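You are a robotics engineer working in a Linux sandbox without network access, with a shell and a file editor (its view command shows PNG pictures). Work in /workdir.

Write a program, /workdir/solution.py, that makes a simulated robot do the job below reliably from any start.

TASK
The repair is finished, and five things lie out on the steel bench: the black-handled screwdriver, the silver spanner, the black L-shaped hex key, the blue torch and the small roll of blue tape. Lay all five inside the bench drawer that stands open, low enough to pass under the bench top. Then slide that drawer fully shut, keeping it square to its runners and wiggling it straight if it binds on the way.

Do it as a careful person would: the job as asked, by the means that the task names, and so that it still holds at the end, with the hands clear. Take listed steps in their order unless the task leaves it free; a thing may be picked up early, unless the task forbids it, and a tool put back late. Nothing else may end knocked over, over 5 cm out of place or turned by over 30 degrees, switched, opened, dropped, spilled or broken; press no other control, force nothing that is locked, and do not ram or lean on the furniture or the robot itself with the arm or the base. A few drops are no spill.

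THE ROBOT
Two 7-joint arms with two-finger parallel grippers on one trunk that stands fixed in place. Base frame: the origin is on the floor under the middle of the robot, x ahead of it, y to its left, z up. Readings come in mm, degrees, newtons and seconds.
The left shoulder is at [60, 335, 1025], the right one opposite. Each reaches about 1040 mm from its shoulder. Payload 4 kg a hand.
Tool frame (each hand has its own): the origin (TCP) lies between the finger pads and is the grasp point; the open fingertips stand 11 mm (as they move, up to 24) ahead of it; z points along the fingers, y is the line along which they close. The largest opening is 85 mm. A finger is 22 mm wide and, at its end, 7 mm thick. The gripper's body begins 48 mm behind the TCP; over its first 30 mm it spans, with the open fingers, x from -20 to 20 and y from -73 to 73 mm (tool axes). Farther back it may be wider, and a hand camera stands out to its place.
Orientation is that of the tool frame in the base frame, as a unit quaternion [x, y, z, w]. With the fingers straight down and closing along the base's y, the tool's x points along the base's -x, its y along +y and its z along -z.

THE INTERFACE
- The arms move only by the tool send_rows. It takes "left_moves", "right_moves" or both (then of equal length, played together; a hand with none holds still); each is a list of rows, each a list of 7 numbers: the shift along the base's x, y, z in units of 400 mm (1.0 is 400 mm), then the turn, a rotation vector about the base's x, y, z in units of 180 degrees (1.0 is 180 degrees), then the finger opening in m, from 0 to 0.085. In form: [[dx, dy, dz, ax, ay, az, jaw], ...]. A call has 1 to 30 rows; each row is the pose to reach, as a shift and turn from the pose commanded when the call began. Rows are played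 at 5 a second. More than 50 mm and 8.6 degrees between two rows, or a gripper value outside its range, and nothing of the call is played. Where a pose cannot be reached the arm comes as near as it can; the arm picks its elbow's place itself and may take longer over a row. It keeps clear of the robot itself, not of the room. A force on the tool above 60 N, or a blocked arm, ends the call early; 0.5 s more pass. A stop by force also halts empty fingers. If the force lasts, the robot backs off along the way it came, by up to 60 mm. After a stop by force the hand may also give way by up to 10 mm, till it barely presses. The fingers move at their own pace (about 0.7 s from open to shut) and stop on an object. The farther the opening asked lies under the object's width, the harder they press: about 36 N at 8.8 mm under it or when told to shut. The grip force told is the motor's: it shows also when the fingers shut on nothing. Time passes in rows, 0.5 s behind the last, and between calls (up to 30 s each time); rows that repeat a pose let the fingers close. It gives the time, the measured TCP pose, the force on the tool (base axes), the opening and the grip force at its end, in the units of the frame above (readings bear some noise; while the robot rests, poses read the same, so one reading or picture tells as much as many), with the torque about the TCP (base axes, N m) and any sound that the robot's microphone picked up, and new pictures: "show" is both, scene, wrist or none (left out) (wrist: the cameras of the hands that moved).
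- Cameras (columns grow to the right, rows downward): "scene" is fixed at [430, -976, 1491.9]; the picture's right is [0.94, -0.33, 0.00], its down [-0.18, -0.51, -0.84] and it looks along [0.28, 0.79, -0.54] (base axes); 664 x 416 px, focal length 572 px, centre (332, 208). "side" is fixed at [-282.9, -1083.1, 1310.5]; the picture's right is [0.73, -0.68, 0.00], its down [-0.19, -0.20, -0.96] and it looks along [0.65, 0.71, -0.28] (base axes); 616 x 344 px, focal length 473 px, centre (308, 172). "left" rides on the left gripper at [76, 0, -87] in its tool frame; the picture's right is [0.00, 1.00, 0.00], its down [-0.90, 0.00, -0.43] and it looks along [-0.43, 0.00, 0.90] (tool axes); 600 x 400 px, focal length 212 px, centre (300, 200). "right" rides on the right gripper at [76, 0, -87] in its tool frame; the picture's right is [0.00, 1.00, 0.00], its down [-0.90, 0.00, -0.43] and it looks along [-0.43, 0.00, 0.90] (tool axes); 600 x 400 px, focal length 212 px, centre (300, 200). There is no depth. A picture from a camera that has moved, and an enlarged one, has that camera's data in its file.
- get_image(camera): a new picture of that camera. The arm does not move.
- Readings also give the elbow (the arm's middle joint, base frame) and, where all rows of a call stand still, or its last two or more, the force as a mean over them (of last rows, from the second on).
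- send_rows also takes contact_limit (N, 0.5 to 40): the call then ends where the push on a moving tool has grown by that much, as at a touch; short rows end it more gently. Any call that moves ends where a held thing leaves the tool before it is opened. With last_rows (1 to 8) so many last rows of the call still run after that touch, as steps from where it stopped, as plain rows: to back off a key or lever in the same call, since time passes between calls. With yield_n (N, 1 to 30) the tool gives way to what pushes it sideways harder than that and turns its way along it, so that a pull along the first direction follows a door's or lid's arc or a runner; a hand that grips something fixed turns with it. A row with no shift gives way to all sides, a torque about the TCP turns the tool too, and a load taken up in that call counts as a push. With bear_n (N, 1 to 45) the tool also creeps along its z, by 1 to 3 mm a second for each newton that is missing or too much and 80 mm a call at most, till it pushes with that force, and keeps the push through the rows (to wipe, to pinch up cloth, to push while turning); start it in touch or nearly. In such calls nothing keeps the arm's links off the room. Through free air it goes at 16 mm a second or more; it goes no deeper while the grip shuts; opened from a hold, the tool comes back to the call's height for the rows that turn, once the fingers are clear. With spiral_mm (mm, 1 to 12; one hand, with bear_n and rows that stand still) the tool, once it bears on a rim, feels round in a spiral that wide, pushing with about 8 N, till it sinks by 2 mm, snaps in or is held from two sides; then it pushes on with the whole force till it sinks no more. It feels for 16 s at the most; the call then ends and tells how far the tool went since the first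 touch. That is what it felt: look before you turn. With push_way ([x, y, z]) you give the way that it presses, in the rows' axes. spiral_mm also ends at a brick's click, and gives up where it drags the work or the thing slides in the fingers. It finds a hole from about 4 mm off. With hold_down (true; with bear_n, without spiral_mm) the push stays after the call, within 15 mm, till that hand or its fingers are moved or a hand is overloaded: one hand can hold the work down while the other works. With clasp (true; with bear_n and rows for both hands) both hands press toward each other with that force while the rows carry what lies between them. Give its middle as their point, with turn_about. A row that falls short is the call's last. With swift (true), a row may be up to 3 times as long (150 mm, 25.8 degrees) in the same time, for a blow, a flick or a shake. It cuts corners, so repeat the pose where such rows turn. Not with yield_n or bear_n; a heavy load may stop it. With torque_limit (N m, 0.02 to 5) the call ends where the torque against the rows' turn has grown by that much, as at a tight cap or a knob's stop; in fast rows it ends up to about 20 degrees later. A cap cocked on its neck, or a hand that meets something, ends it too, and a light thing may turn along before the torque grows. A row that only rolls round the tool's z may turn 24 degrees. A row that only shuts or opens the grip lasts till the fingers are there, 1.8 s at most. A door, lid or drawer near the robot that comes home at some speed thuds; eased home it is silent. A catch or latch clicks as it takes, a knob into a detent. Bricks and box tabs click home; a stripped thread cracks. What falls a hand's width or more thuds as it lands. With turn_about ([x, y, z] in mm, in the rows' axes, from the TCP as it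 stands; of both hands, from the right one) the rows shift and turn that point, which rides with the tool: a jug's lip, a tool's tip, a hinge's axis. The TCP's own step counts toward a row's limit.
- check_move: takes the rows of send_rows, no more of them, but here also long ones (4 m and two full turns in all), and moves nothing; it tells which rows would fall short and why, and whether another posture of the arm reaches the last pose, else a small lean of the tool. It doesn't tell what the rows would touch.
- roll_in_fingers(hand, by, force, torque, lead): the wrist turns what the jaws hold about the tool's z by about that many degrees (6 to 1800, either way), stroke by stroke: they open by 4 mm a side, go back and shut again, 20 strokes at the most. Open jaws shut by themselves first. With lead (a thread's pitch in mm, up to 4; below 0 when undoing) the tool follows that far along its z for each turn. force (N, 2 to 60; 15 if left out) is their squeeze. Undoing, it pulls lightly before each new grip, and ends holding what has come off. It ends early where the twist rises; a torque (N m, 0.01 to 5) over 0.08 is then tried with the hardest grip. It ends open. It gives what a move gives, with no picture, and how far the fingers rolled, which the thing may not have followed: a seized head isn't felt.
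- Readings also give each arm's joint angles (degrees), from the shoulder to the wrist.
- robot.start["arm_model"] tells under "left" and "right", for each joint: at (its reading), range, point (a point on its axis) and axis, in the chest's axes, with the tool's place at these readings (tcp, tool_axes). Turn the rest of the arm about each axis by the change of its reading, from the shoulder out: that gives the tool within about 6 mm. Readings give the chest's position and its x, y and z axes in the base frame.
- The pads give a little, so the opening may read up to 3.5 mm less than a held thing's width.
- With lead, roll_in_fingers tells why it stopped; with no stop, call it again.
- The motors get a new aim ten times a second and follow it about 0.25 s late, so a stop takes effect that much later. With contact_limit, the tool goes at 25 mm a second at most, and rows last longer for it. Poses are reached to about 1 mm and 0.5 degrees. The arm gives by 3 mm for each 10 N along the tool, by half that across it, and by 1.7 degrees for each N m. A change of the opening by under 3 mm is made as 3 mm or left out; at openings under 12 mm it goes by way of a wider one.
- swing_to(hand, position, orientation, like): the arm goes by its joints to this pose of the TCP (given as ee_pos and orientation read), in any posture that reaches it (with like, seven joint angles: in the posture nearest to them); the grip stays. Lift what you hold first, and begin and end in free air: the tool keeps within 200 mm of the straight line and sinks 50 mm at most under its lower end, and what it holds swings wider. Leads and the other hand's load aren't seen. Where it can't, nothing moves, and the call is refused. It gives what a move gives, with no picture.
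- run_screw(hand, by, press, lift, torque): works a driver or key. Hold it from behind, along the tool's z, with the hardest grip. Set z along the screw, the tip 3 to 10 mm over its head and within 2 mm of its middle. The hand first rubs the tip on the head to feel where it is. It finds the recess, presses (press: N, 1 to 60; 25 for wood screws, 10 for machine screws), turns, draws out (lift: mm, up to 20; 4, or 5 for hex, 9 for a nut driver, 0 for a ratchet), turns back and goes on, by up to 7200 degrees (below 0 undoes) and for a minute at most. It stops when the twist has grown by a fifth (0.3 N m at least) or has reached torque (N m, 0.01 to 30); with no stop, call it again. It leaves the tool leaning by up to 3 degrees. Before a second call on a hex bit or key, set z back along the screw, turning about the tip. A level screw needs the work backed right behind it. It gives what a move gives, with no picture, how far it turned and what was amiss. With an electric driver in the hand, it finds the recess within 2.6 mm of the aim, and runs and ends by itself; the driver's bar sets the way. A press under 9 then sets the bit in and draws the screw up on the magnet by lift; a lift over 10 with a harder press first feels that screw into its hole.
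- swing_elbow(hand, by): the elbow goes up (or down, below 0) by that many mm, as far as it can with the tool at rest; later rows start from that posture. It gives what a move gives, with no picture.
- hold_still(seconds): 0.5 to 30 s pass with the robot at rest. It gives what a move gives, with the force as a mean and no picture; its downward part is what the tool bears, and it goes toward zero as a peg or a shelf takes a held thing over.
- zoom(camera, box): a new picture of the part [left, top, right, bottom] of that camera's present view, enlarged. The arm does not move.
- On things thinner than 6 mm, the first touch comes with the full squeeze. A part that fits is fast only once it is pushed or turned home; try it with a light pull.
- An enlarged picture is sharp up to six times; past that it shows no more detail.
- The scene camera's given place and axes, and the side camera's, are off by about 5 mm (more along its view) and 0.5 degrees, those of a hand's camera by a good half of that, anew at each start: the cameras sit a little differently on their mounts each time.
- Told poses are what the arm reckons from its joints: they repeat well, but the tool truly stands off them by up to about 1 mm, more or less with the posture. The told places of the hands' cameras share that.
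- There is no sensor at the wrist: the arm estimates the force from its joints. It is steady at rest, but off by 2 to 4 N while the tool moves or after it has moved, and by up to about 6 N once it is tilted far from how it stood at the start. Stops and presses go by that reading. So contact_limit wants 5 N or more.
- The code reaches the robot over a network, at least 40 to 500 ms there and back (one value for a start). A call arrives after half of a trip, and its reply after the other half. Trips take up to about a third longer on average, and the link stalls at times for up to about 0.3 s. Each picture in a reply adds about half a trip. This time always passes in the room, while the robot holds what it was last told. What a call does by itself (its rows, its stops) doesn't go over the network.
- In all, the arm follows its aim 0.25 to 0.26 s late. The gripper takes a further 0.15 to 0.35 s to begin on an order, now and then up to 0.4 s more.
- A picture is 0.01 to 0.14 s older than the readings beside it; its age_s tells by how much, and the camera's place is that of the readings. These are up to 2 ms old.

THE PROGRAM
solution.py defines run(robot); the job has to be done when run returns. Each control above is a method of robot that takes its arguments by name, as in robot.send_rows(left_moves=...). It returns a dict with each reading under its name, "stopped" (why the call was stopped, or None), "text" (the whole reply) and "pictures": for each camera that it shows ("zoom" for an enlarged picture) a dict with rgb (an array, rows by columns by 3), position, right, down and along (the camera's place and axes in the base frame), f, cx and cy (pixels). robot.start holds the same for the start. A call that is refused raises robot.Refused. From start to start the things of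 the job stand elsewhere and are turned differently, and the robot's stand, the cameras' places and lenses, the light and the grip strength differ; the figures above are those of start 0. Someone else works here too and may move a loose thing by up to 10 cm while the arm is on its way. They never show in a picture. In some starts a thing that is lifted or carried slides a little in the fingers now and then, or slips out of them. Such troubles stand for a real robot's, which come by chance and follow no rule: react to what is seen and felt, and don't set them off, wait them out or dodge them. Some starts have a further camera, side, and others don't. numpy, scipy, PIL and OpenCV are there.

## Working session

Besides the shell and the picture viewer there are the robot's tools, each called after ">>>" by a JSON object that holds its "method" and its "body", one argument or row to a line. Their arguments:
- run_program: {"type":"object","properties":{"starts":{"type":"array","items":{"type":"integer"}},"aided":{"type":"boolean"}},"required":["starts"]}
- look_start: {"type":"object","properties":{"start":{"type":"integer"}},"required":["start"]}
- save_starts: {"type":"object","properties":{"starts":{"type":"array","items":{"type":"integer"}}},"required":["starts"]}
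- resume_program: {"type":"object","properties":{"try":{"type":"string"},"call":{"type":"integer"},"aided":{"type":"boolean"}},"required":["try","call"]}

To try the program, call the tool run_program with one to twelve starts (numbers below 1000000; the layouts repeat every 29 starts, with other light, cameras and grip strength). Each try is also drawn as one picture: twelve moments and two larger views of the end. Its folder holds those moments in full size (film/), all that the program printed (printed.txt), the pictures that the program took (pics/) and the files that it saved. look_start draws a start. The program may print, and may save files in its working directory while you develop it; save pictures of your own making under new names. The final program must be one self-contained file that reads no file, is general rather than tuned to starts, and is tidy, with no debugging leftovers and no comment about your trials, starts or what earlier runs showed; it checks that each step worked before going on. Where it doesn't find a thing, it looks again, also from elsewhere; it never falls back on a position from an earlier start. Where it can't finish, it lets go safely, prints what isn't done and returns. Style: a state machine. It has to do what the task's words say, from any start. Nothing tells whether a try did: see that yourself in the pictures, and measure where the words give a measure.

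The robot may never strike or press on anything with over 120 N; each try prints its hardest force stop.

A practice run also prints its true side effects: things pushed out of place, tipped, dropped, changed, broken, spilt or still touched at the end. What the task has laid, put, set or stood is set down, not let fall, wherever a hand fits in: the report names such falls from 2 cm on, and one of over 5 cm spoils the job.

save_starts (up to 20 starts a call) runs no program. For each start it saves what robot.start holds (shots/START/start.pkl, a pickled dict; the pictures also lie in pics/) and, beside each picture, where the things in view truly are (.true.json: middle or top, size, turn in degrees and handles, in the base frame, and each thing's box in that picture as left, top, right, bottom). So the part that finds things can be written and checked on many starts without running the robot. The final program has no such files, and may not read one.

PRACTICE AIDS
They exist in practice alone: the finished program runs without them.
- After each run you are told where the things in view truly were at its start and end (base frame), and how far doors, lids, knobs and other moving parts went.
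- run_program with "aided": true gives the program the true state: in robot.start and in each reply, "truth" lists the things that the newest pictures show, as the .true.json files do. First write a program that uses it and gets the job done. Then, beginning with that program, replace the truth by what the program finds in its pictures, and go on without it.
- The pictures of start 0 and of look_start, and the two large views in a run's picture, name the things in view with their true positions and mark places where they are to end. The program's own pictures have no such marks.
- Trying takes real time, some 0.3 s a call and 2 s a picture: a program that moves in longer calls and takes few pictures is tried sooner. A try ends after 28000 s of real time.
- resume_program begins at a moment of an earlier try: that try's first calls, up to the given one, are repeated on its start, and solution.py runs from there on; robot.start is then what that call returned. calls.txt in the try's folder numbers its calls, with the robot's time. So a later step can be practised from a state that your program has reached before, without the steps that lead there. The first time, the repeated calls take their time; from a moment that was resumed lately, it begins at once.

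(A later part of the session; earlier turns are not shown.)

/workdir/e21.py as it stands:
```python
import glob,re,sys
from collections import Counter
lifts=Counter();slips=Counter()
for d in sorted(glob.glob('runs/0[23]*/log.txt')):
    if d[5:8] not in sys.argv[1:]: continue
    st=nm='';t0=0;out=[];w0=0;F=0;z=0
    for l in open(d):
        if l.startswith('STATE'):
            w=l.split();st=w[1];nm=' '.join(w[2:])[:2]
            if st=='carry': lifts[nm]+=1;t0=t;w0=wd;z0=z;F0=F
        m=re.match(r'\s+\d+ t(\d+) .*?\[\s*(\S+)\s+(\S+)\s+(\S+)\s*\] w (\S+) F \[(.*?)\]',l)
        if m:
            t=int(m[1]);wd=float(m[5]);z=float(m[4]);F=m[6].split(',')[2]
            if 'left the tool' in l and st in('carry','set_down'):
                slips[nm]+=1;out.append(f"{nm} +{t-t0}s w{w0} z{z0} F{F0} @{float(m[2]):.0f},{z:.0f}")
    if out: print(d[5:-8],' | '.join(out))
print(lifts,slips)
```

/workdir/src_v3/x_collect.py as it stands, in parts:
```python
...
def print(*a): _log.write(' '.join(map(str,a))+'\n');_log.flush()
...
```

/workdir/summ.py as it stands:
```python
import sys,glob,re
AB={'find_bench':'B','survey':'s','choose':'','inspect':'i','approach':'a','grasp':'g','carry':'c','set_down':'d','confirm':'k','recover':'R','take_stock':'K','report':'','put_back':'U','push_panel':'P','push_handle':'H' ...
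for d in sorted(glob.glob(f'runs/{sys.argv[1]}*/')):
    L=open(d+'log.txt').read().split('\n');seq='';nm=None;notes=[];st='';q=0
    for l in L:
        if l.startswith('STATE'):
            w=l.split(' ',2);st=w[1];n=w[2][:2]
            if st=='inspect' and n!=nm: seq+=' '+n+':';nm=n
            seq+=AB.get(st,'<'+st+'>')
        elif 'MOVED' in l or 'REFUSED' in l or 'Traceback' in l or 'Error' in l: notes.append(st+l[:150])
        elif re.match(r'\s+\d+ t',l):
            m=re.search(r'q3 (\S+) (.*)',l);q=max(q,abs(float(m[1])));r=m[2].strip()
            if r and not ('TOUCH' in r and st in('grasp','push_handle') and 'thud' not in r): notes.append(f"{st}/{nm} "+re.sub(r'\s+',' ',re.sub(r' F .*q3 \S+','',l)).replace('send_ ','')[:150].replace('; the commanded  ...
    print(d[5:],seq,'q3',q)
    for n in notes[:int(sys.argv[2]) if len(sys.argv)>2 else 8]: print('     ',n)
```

```bash
cd /workdir && python3 summ.py 041 9 | grep -v "TOUCH\|thud$" | cut -c1-150
```

```text
041_start1047/ Bs sc:iagcdk sp:iagcdk he:iagcdk ta:iagcdk to:iagcdkKPPHF q3 55.8
041_start1048/ Bs sc:iagcdk sp:iagcdk he:iagiiagcdk ta:iagcdk to:iagcdkKPPHF q3 44.4
041_start1049/ Bs sc:iagcdk sp:iagcdk he:iagcdk ta:iagcdk to:iagcdkKPPHF q3 67.3
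041_start1050/ Bs sc:iagcdk sp:iagcdk he:iagiiagcdk ta:iagcdk to:iagcdkKPPHF q3 67.3
041_start1051/ Bs sc:iaiiagcdk sp:iagcdk he:iagcRsiagcdiagcdiagcdk ta:iagcdiagcdk to:iagcdkKPPHF q3 121.7
      carry/he  89 t190 r 14 [ 100.4 -130.6 889.4] w 0.0 row 10 (right hand): the held thing left the tool 
041_start1052/ Bs sc:iagcdk sp:iaiiagcdk he:iagcdk ta:iagcdk to:iagcdkKPPHF q3 41.4
041_start1053/ Bs sc:iagcdk sp:iagcdk he:iagcdk ta:iagcdk to:iagcdkKPPHF q3 77.0
041_start1054/ Bs sc:iaiiagcdk sp:iagcdk he:iNiagcdk ta:iagcdk to:iagcdkKPPHF q3 44.6
      push_handle/to  156 t350 r 11 10.0 [-169.4 0.1 745.1] w 31.6 row 3 (right hand): the arm was blocked (arm near the robot's body) 
041_start1055/ Bs sc:iagcdk sp:iagcdk he:iagcdk ta:iagcdk to:iagcdkKPPHF q3 36.7
041_start1056/ Bs sc:iagcdk he:iagcRsiagcdis sp:iagcdk he:iagcdiagcdk ta:iagcdk to:iagcdkKPPHHF q3 91.6
041_start1057/ Bs sc:iagcdk sp:iagcdk he:iagcdk ta:iagcdk to:iagcdkKPPHF q3 59.5
041_start1058/ Bs sc:iaiiagcdk sp:iagcdk he:iagcdk ta:iagcdk to:iagcdiagcdkKPPHF q3 70.8
```

```bash
cd /workdir && grep "SEEN\|GRIP\|STATE \(insp\|surv\|reco\)" runs/041_start1056/log.txt | sed 's/  */ /g' | cut -c1-175 | sed -n 5,32p; awk '/STATE push_handle/{f=1} f' runs/041_start1056/log.txt | sed 's/send_//; s/  */ /g' | cut -c1-130 | head -14;  awk '/STATE push_handle/{f=1} f' runs/041_start1054/log.txt | sed 's/send_//; s/  */ /g' | cut -c1-170 | head -8
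```

```text
 GRIP right hold -46.0 turn 0.0 pitch 20 roll 0 open 57.0 firm True gap 99 pos [130.2 261.4 827.6] place [-125. -90. 654.] -90
 SEEN to 0.91 [347. 59.] | ta 0.51 [258. 174.] | he 0.91 [ 270. -313.] | sc* 0.81 [-122. -93.] 
STATE inspect hex key
 SEEN to 0.91 [347. 59.] | ta 0.51 [258. 174.] | he 0.93 [ 272. -317.] | sc* 0.81 [-122. -93.] 
 GRIP right hold 8.0 turn 180.0 pitch 0 roll 0 open 30.0 firm True gap 99 pos [ 255.3 -313.6 824.3] place [-59. 138. 642.] -90
STATE recover hex key
 SEEN to 0.73 [365. 55.] | ta 0.74 [255. 173.] | sp 0.48 [ 20. 122.] | he 0.77 [ -87. -126.] | sc* 0.82 [-122. -103.] 
STATE survey hex key
 SEEN to 0.73 [365. 55.] | ta 0.74 [255. 173.] | sp 0.48 [ 20. 122.] | he 0.77 [ -87. -126.] | sc* 0.82 [-122. -103.] 
STATE inspect hex key
 SEEN to 0.73 [365. 55.] | ta 0.74 [255. 173.] | sp 0.48 [ 20. 122.] | he 0.76 [ -86. -126.] | sc* 0.82 [-122. -103.] 
 GRIP right hold 8.0 turn 180.0 pitch 0 roll 0 open 30.0 firm True gap 11 pos [ -69.9 -121.5 663.3] place [ 28. -120. 803.] -180
STATE inspect hex key
 SEEN to 0.73 [365. 55.] | ta 0.74 [255. 173.] | sp 0.48 [ 20. 122.] | sc* 0.82 [-122. -103.] 
 GRIP right hold 8.0 turn 180.0 pitch 0 roll 0 open 30.0 firm True gap 11 pos [ -69.9 -121.5 663.3] place [ 28. -120. 803.] -180
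STATE survey hex key
 SEEN to 0.79 [351. 59.] | ta 0.88 [250. 176.] | sp 0.48 [ 20. 122.] | he 0.96 [ 30. -132.] | sc* 0.82 [-122. -103.] 
STATE inspect spanner
 SEEN to 0.79 [351. 59.] | ta 0.88 [250. 176.] | he 0.96 [ 30. -132.] | sp 0.61 [ 16. 126.] | sc* 0.82 [-122. -103.] 
 GRIP right hold 6.0 turn 0.0 pitch 0 roll 0 open 37.0 firm True gap 99 pos [ 21.6 127.1 824.4] place [-76. 18. 644.] 90
 SEEN to 0.79 [351. 59.] | ta 0.88 [250. 176.] | he 0.96 [ 30. -132.] | sc* 0.68 [-124. -103.] | sp* 0.50 [-75. 15.] 
STATE inspect hex key
 SEEN to 0.79 [351. 59.] | ta 0.88 [250. 176.] | he 0.97 [ 30. -131.] | sc* 0.68 [-124. -103.] | sp* 0.50 [-75. 15.] 
 GRIP right hold 0.0 turn 180.0 pitch 0 roll 0 open 30.0 firm False gap 99 pos [ 30. -130.8 824.3] place [ 90. -130. 803.] -179
STATE inspect hex key
 SEEN to 0.79 [351. 59.] | ta 0.88 [250. 176.] | he 0.91 [ 91. -150.] | sc* 0.68 [-124. -103.] | sp* 0.50 [-75. 15.] 
 GRIP right hold 8.0 turn 180.0 pitch 0 roll 0 open 30.0 firm True gap 99 pos [ 82. -135.7 824.3] place [ -58. -138. 642.] -90
 SEEN to 0.79 [351. 59.] | ta 0.88 [250. 176.] | sc* 0.74 [-123. -102.] | sp* 0.48 [-74. 15.] | he* 0.84 [ -58. -141.] 
STATE push_handle torch
 208 t449 r 13 [-132.5 3.4 905.1] w 31.6 F [0.7, -1.4, -0.6] q3 -37.4 
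 209 t452 r 12 [-172.9 -0.1 904.4] w 31.6 F [1.7, -0.9, -2.2] q3 -46.4 
 210 t454 r 8 [-173.7 -0.5 748.8] w 31.6 F [0.4, -1.2, -0.6] q3 -34.2 
 211 t458 r 16 10.0 [-163.6 -0.1 734.5] w 31.6 F [1.7, 0.4, -1.2] q3 -47.6 
 212 t462 r 16 10.0 [-153.7 -0.6 721.2] w 31.6 F [0.0, -1.0, -1.8] q3 -60.9 
 213 t464 r 16 10.0 [-147.4 0.5 713.9] w 31.6 F [-0.2, 0.8, -1.4] q3 -76.6 
 214 t465 r 10 10.0 [-146. 1.4 714. ] w 31.6 F [-0.1, 0.6, -2.0] q3 -76.8 
 215 t466 r 3 [-146. 1.4 714.1] w 27.6 F [-0.2, 0.7, -1.8] q3 -76.8 
 216 t467 r 6 [-147.1 1.2 717. ] w 27.6 F [0.6, 0.5, -2.4] q3 -77.3 
 217 t469 r 6 [-147.9 0.7 904.9] w 27.6 F [1.3, -1.0, -2.9] q3 -91.6 
STATE push_handle torch
 218 t473 r 10 [-172.5 0.5 905.5] w 31.6 F [1.7, -1.4, -1.4] q3 69.7 
 219 t474 swing r 0 [-172.8 0.7 905.4] w 31.6 F [1.2, -1.1, -1.9] q3 69.8 
STATE push_handle torch
 154 t346 r 5 [-174. 0.1 904.7] w 31.6 F [2.5, -1.8, -2.4] q3 18.9 
 155 t348 r 8 [-172.9 0.1 748.9] w 31.6 F [2.0, 0.5, -1.9] q3 25.8 
 156 t350 r 11 10.0 [-169.4 0.1 745.1] w 31.6 F [0.0, 0.0, -2.8] q3 26.6 row 3 (right hand): the arm was blocked (arm near the robot's body) 
 157 t352 r 10 10.0 [-143.9 0. 706. ] w 31.6 F [1.8, -0.9, -1.3] q3 33.1 
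 158 t354 r 6 10.0 [-138.4 -0.2 699.6] w 31.6 F [0.9, -0.5, -2.5] q3 36.0 
 159 t356 r 3 [-137.2 -0. 700.7] w 9.6 F [1.9, -0.1, 0.3] q3 36.1 
 160 t361 r 17 18.0 [-75.5 -0.1 697. ] w 9.6 F [-3.5, -2.1, 1.8] q3 27.3 
```

```bash
cd /workdir && python3 e21.py 039 041; grep -B9 "STATE recover" runs/041_start1056/log.txt | sed 's/send_//; s/  */ /g' | cut -c1-170; ls runs/041_start1056/*.pkl | xargs -n1 basename | tr '\n' ' '
```

```text
039_start1023 he +5s w7.5 z824.1 F 7.5 @139,888
039_start1040 he +4s w7.6 z824.6 F 6.4 @99,839
Counter({'he': 8, 'to': 7, 'sc': 6, 'ta': 6, 'sp': 5}) Counter({'he': 2})
 57 t146 r 3 [ 256.1 -313. 824.2] w 7.6 F [-0.4, -0.4, 3.4] q3 4.9 
STATE carry hex key
 58 t147 r 2 [ 254.8 -313.4 834.7] w 7.6 F [-0.8, -0.7, -2.0] q3 4.7 
 59 t149 r 4 [ 255.1 -260.5 838.1] w 7.6 F [0.0, -0.2, -0.7] q3 4.8 
 60 t153 r 14 [175.1 -58.3 838.5] w 6.8 F [1.4, -1.3, 0.2] q3 4.7 
 61 t157 r 13 [ 99. 131.3 838.3] w 6.8 F [-1.0, -0.7, -2.2] q3 6.2 
 62 t159 r 7 [100.9 129.4 837.9] w 6.8 F [0.7, 0.2, -0.4] q3 -2.0 
 63 t162 r 11 [-74.1 130.3 838.9] w 0.0 F [2.4, -1.1, -0.4] q3 -2.8 row 11 (right hand): the held thing left the tool thud
 64 t164 hold_ r 0 [-74. 130.2 838.9] w 0.0 F [2.1, -1.1, -0.4] q3 -2.8 
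STATE recover hex key
p006_find_bench.pkl p009_find_bench.pkl p011_survey.pkl p013_survey.pkl p015_survey.pkl p018_survey.pkl p020_survey.pkl p022_survey.pkl p024_survey.pkl p026_survey.pkl p028_inspect.pkl p031_approach.pkl p048_confirm.pkl p050_inspect.pkl p053_approach.pkl p069_recover.pkl p071_recover.pkl p073_inspect.pkl p090_inspect.pkl p092_survey.pkl p094_inspect.pkl p097_approach.pkl p114_confirm.pkl p116_inspect.pkl p119_approach.pkl p133_inspect.pkl p136_approach.pkl p153_confirm.pkl p155_inspect.pkl p158_approach.pkl p174_confirm.pkl p176_inspect.pkl p179_approach.pkl p195_confirm.pkl p197_take_stock.pkl 
```

```bash
cd /workdir && cat > e22.py <<'E'
import glob,re,sys
from collections import Counter
C=Counter()
for d in sorted(glob.glob('runs/0[234]*/log.txt')):
    if d[5:8] < '028': continue
    st=nm='';seq=None
    for l in list(open(d))+['STATE end']:
        if l.startswith('STATE'):
            w=l.split();st=w[1];nm=' '.join(w[2:])[:2]
            if seq is not None and st!='set_down':
                ws=[s[0] for s in seq]
                ch=max(ws)-min(ws)>0.55
                C[cur,ch]+=1
                if ch and cur==sys.argv[1]:
                    o=[];last=None
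                    for wd_,x,z,dt in seq:
                        if last is None or abs(wd_-last)>0.25: o.append(f"{wd_}@{x:.0f},{z:.0f}+{dt}");last=wd_
                    print(d[5:-8],' '.join(o),'end',seq[-1][3])
                seq=None
            if st=='carry': seq=[(wd,x,z,0)];t0=t;cur=nm;done=False
        m=re.match(r'\s+\d+ t(\d+) (\S+) \w (\d+) (\S*) \[\s*(\S+)\s+(\S+)\s+(\S+)\s*\] w (\S+) F',l)
        if m:
            t=int(m[1]);wd=float(m[8]);z=float(m[7]);x=float(m[5])
            if seq is not None and not done:
                if wd>seq[0][0]+5: done=True
                else: seq.append((wd,x,z,t-t0))
print(sorted(C.items()))
E
python3 e22.py he
```

```text
028_start21 7.6@86,824+0 6.8@-76,671+21 end 23
029_start20 7.6@82,825+0 0.0@100,839+5 end 5
030_start1005 7.5@173,824+0 0.0@86,838+4 end 4
030_start1005 7.2@118,824+0 0.0@100,838+2 end 2
030_start1005 7.2@114,824+0 0.0@100,838+3 end 3
030_start1007 7.5@131,825+0 0.0@115,836+2 end 2
030_start1007 7.5@129,825+0 0.0@77,839+5 end 5
030_start1007 7.5@88,826+0 0.0@72,838+2 end 2
030_start1010 7.6@286,824+0 6.9@-74,673+20 0.0@-74,669+22 end 24
030_start1012 7.6@123,824+0 0.0@31,838+5 end 5
031_start1015 7.7@99,825+0 0.0@96,839+10 end 10
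031_start1016 7.6@253,824+0 0.0@165,837+3 end 3
034_start3 5.9@24,824+0 6.5@91,833+9 end 9
034_start3 7.8@89,824+0 7.1@-75,755+15 end 21
034_start9 7.2@59,825+0 6.4@-74,839+8 end 18
034_start9 6.0@36,826+0 6.8@81,828+8 end 8
034_start9 7.6@79,825+0 0.0@100,839+2 end 2
035_start1029 7.6@52,825+0 0.0@-74,690+19 end 22
037_start1039 7.6@283,825+0 0.0@218,839+3 end 5
037_start1039 7.6@260,825+0 0.0@-16,838+11 end 12
037_start1040 7.6@110,825+0 0.0@-74,810+11 end 13
039_start1007 7.5@132,825+0 6.9@-75,673+19 0.0@-75,670+21 end 22
039_start1023 7.5@220,824+0 0.0@139,888+5 end 7
039_start1040 7.6@109,825+0 0.0@99,839+4 end 6
041_start1051 7.6@49,824+0 0.0@100,889+8 end 10
041_start1056 7.6@256,824+0 6.8@175,838+7 0.0@-74,839+16 end 18
[(('he', False), 108), (('he', True), 26), (('sc', False), 78), (('sc', True), 23), (('sp', False), 80), (('sp', True), 3), (('ta', False), 97), (('ta', True), 14), (('to', False), 107), (('to', True), 18)]
```

```bash
cd /workdir && ls && cat build.sh && wc -l src/*.py && cat src/p0_head.py src/p1_arm.py
```

```text
__pycache__
build.sh
core.py
dev.py
e1.py
e10.py
e11.py
e12.py
e13.py
e14.py
e15.py
e16.py
e17.py
e18.py
e19.py
e2.py
e20.py
e21.py
e22.py
e3.py
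e4.py
e5.py
e6.py
e7.py
e8.py
e9.py
log.txt
mont.py
pics
runs
shots
show.sh
slips.py
solution.py
src
src_v1
src_v2
src_v3
start0
summ.py
t1.py
t2.py
t3.py
t4.py
v
x1.py
xlib.py
cd /workdir
cat src/p0_head.py src/p1_arm.py src/p2_model.py src/p3_vision.py src/p4_plan.py src/p5_job.py > core.py
if [ "$1" = final ]; then cp core.py solution.py; else cat core.py src/x_log.py > solution.py; fi
python3 -c "import core"
   16 src/p0_head.py
  266 src/p1_arm.py
  200 src/p2_model.py
  304 src/p3_vision.py
  401 src/p4_plan.py
  473 src/p5_job.py
   15 src/x_bind.py
   38 src/x_collect.py
   63 src/x_log.py
   10 src/x_res.py
    3 src/x_res2.py
   22 src/x_right.py
   13 src/x_right2.py
 1824 total
"""Lay five things from the bench into its open drawer, then slide the drawer shut.

Lengths are in mm and angles in degrees. The bench's own frame has its origin on the top's front edge
over the middle of the drawer, x into the bench and y to the left.
"""
from collections import Counter, namedtuple
from contextlib import suppress
from functools import lru_cache, partial
from itertools import cycle, islice, permutations, product

import cv2
import numpy as np
from scipy import fft
from scipy.spatial.distance import cdist
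from scipy.spatial.transform import Rotation

# ---------------------------------------------------------------- geometry

HANDS = ("left", "right")
UP = np.array([0.0, 0.0, 1.0])
UPPER_ARM, FOREARM, WRIST_TO_TCP = 420.8, 314.3, 309.5
CAMERA_IN_TOOL = np.array([76.0, 0.0, -87.0])
FELL_SHORT, SLIPPED = "fell short", "left the tool"


def wrap(degrees):
    return (degrees + 180.0) % 360.0 - 180.0


def rot_z(degrees):
    c, s = np.cos(np.radians(degrees)), np.sin(np.radians(degrees))
    return np.array([[c, -s, 0.0], [s, c, 0.0], [0.0, 0.0, 1.0]])


def rot_y(degrees):
    c, s = np.cos(np.radians(degrees)), np.sin(np.radians(degrees))
    return np.array([[c, 0.0, s], [0.0, 1.0, 0.0], [-s, 0.0, c]])


def rot_x(degrees):
    c, s = np.cos(np.radians(degrees)), np.sin(np.radians(degrees))
    return np.array([[1.0, 0.0, 0.0], [0.0, c, -s], [0.0, s, c]])


def heading(vector):
    return float(np.degrees(np.arctan2(vector[1], vector[0])))


def tool_down(yaw, pitch=0.0, roll=0.0):
    """Tool axes with the camera on the side `yaw`; the fingers lean that way by `pitch`, sideways by `roll`."""
    return rot_z(yaw) @ rot_x(roll) @ rot_y(-pitch) @ np.diag([1.0, -1.0, -1.0])


def split_axes(axes):
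    """The yaw of the upright tool and the rotation vector that leans it into `axes`."""
    normal = np.cross(-UP, axes[:, 2])
    angle = np.arctan2(np.linalg.norm(normal), -axes[2, 2])
    lean = normal * angle / max(np.linalg.norm(normal), 1e-9)
    return heading(Rotation.from_rotvec(-lean).apply(axes[:, 0])), lean


class Frame:
    """A place in the level plane: origin (x, y) and yaw in degrees. Heights are left as they are."""

    def __init__(self, x, y, yaw):
        self.origin = np.array([x, y, 0.0])
        self.yaw = float(wrap(yaw))
        self.axes = rot_z(yaw)

    def out(self, points):
        return np.asarray(points, float) @ self.axes.T + self.origin

    def into(self, points):
        return (np.asarray(points, float) - self.origin) @ self.axes

    def shifted(self, ahead=0.0, left=0.0, turn=0.0):
        return Frame(*self.out([ahead, left, 0.0])[:2], self.yaw + turn)


def tip_reach(opening):
    """How far the fingertips stand ahead of the TCP at this opening."""
    return np.sqrt(57.0 ** 2 - (opening / 2 - 6.0) ** 2) - 33.0


def box_points(xs, ys, zs, spacing=12.0):
    ticks = [np.linspace(a, b, 2 + int(abs(b - a) / spacing)) for a, b in (xs, ys, zs)]
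    return np.unique(np.stack(np.meshgrid(*ticks), -1).reshape(-1, 3), axis=0)


@lru_cache(maxsize=None)
def hand_points(opening):
    """Points that outline the hand in tool axes: (the two fingers, all the rest)."""
    half, tip = opening / 2, tip_reach(opening)
    knuckle = np.array([half + 30.0, tip - 46.0])
    widest = np.array([np.interp(opening, [0, 50, 85], v) for v in ([62, 67, 70], [-60, -75, -88])])
    finger = [box_points((-11, 11), (half, half + 7), (tip, tip - 36), 9.0),
              box_points((-11, 11), (half + 13, half + 13), (tip - 7, tip - 36))]
    link = [[x, *(knuckle + k * (widest - knuckle))] for x in (-13, 13) for k in np.linspace(0, 1, 5)]
    ring = [[37 * np.cos(a), 37 * np.sin(a), z] for a in np.arange(12) * np.pi / 6 for z in (-98, -140, -190, -250)]
    body = [link, np.array(link) * [1, -1, 1], ring,
            box_points((-20, 20), (-half - 12, half + 12), (-44, -44), 15.0),
            box_points((-54, -34), (-16, 16), (-80, -120), 25.0),
            box_points((64, 96), (-16, 16), (-80, -115), 25.0),
            box_points((35, 75), (-45, 45), (-135, -165), 35.0)]
    finger = np.vstack(finger)
    return np.vstack([finger, finger * [1, -1, 1]]), np.vstack(body)


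# ---------------------------------------------------------------- the arms

class Arm:
    """One arm: what it can reach with its elbow up, and moves that keep its last joint off its stops."""

    def __init__(self, link, name):
        self.link, self.name = link, name
        self.side = 1.0 if name == "left" else -1.0
        self.shoulder = np.array([60.0, 335.0 * self.side, 1025.0])
        self.jaw = min(85.0, self.reading("width"))

    def reading(self, key):
        return self.link.state[f"{self.name}_{key}"]

    @property
    def position(self):
        return np.array(self.reading("ee_pos"), float)

    @property
    def axes(self):
        return Rotation.from_quat(self.reading("orientation")).as_matrix()

    @property
    def force(self):
        return np.array(self.link.state.get(f"{self.name}_mean force", self.reading("ft_force")), float)

    def stretch(self, position, axes):
        return float(np.linalg.norm(position - WRIST_TO_TCP * axes[:, 2] - self.shoulder))

    def joints(self, position, axes):
        """Joint angles for this pose with the elbow straight up; None if it is too far or too near."""
        wrist = position - WRIST_TO_TCP * axes[:, 2] - self.shoulder
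        span = np.linalg.norm(wrist)
        if not 262.0 < span < 732.0:
            return None
        elbow = np.arccos((span ** 2 - UPPER_ARM ** 2 - FOREARM ** 2) / (2 * UPPER_ARM * FOREARM))
        lift = np.arccos(wrist[2] / span) - np.arcsin(FOREARM * np.sin(elbow) / span)
        lift, elbow, pan = np.degrees(lift), np.degrees(elbow), heading(wrist)
        rest = (rot_z(pan) @ rot_y(lift + elbow)).T @ axes @ np.diag([-1.0, -1.0, 1.0])
        twist = heading(rest[:, 2]) if np.hypot(*rest[:2, 2]) > 0.02 else 0.0
        if abs(twist) > 135.0:
            twist = wrap(twist + 180.0)
        rest = rot_z(-twist) @ rest
        bend = np.degrees(np.arctan2(rest[0, 2], rest[2, 2]))
        spin = heading((rot_y(-bend) @ rest)[:, 0])
        return np.array([-self.side * pan, lift, 0.0, elbow, self.side * twist, bend, self.side * spin])

    def spin(self, position, axes):
        """The camera's side of the hand, counted from the side away from the shoulder."""
        return wrap(split_axes(axes)[0] - heading(position - WRIST_TO_TCP * axes[:, 2] - self.shoulder))

    def reaches(self, position, axes, stretch=724.0):
        q = self.joints(position, axes)
        return (q is not None and self.stretch(position, axes) <= stretch and abs(q[0]) < 110.0 and q[1] > 7.0
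                and abs(q[5]) < 110.0 and abs(q[6]) < 160.0 and abs(self.spin(position, axes)) < 158.0)

    def path(self, start, goal, step, turn, arc=False, last_joint=0.0):
        """Poses on the way from one pose to another, straight or on an arc round the shoulder.

        The hand turns the way round that its last joint allows.
        """
        (p0, r0), (position, axes) = start, goal
        (yaw0, lean0), (yaw1, lean1) = split_axes(r0), split_axes(axes)
        swing = wrap(yaw1 - yaw0)
        spin0 = self.spin(p0, r0)
        if abs(spin0) > 120.0 and abs(last_joint) > 90.0 and spin0 * self.side * last_joint > 0:
            spin0 -= 360.0 * np.sign(spin0)
        spin1 = self.spin(position, axes)
        if abs(spin1) < 160.0:
            swing = spin1 - spin0 + wrap((yaw1 - spin1) - (yaw0 - spin0))
        pan = wrap(heading(position - self.shoulder) - heading(p0 - self.shoulder)) if arc else 0.0
        begin, end = p0 - self.shoulder, rot_z(-pan) @ (position - self.shoulder)
        length = np.hypot(np.linalg.norm(end - begin), np.radians(pan) * max(np.hypot(*begin[:2]), np.hypot(*end[:2])))
        angle = np.hypot(swing, np.degrees(np.linalg.norm(lean1 - lean0)))
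        n = int(max(1, np.ceil(length / step), np.ceil(angle / turn)))
        return [(self.shoulder + rot_z(k * pan) @ (begin + k * (end - begin)),
                 Rotation.from_rotvec(lean0 + k * (lean1 - lean0)).as_matrix() @ tool_down(yaw0 + k * swing))
                for k in np.arange(1, n + 1) / n]

    def play(self, poses, **options):
        """Send poses as rows. Returns why the call was stopped, or None."""
        p0, r0 = self.position, self.axes
        rows = [[*((p - p0) / 400.0), *(Rotation.from_matrix(r @ r0.T).as_rotvec() / np.pi), self.jaw / 1000.0]
                for p, r in poses]
        moves = {f"{self.name}_moves": [[float(v) for v in row] for row in rows]}
        stopped = self.link.act("send_rows", **moves, **options)
        if stopped and SLIPPED in stopped:
            # The fingers are still closing; their width then tells whether anything is left between them.
            self.link.act("hold_still", seconds=1.0)
            return SLIPPED
        return stopped

    def move(self, position, axes=None, step=35.0, turn=7.5, settle=0, arc=False, **options):
        """Go to a pose. Returns why the move was stopped, or None."""
        goal = np.asarray(position, float), self.axes if axes is None else axes
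        poses = self.path((self.position, self.axes), goal, step, turn, arc, self.reading("joint angles")[6])
        poses += poses[-1:] * settle
        for part in np.array_split(np.arange(len(poses)), 1 + (len(poses) - 1) // 20):
            stopped = self.play([poses[i] for i in part], **options)
            if stopped or not self.is_at(*poses[part[-1]], 12.0, 5.0):
                return stopped or FELL_SHORT
        return None

    def swing(self, position, axes):
        """Go by the joints, through free air, into the elbow-up posture for this pose."""
        like = self.joints(position, axes)
        if like is not None:
            self.link.attempt("swing_to", hand=self.name, position=position.tolist(), like=like.tolist(),
                              orientation=Rotation.from_matrix(axes).as_quat().tolist())

    def feel_to(self, position, axes, newtons, beyond=0.0):
        """Go slowly to a pose, or up to `beyond` past it, and stop at a touch. Returns how far short the tool is.

        A stop counts as a touch once a second push gets no farther.
        """
        way = (position - self.position) / max(np.linalg.norm(position - self.position), 1e-9)
        short = (position - self.position) @ way
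        for _ in range(6):
            before, near = short, short < 14.0
            if near:
                stopped = self.move(position + beyond * way, axes, step=2.0, settle=1, contact_limit=newtons)
            else:
                stopped = self.move(position - 8.0 * way, axes, step=5.0, contact_limit=newtons)
            short = float((position - self.position) @ way)
            if near and (not stopped or short < 1.5) or before - short < 2.0 or stopped == SLIPPED:
                break
        return short

    def is_at(self, position, axes, mm=4.0, degrees=2.5):
        return (np.linalg.norm(self.position - position) < mm
                and np.degrees(Rotation.from_matrix(axes @ self.axes.T).magnitude()) < degrees)

    def set_jaw(self, opening):
        self.jaw = float(np.clip(opening, 0.0, 85.0))
        self.play([(self.position, self.axes)] * 3)

    def raise_elbow(self):
        """Bring the elbow back up if it has drifted to the side."""
        q = self.joints(self.position, self.axes)
        if q is not None:
            sunk = self.shoulder[2] + UPPER_ARM * np.cos(np.radians(q[1])) - self.reading("elbow")[2]
            if sunk > 20.0:
                self.link.attempt("swing_elbow", hand=self.name, by=float(sunk))

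    def pulled_in(self, position, axes, stretch=722.0):
        """This position, brought level toward the shoulder as far as the arm's length asks."""
        wrist = position - WRIST_TO_TCP * axes[:, 2] - self.shoulder
        out = np.hypot(*wrist[:2])
        excess = out - np.sqrt(max(stretch ** 2 - wrist[2] ** 2, 0.0))
        return position - max(excess, 0.0) * wrist * [1, 1, 0] / out


class Link:
    """The robot and its newest readings."""

    def __init__(self, robot):
        self.robot = robot
        self.state = robot.start

    def act(self, control, **arguments):
        self.state = getattr(self.robot, control)(**arguments)
        return self.state["stopped"]

    def attempt(self, control, **arguments):
        """Like act, for a call that may well be refused; the caller goes by the readings."""
        with suppress(self.robot.Refused):
            self.act(control, **arguments)

    def picture(self, camera, box=None):
        if box is None:
            return self.robot.get_image(camera=camera)["pictures"][camera]
        return self.robot.zoom(camera=camera, box=[int(v) for v in box])["pictures"]["zoom"]
```

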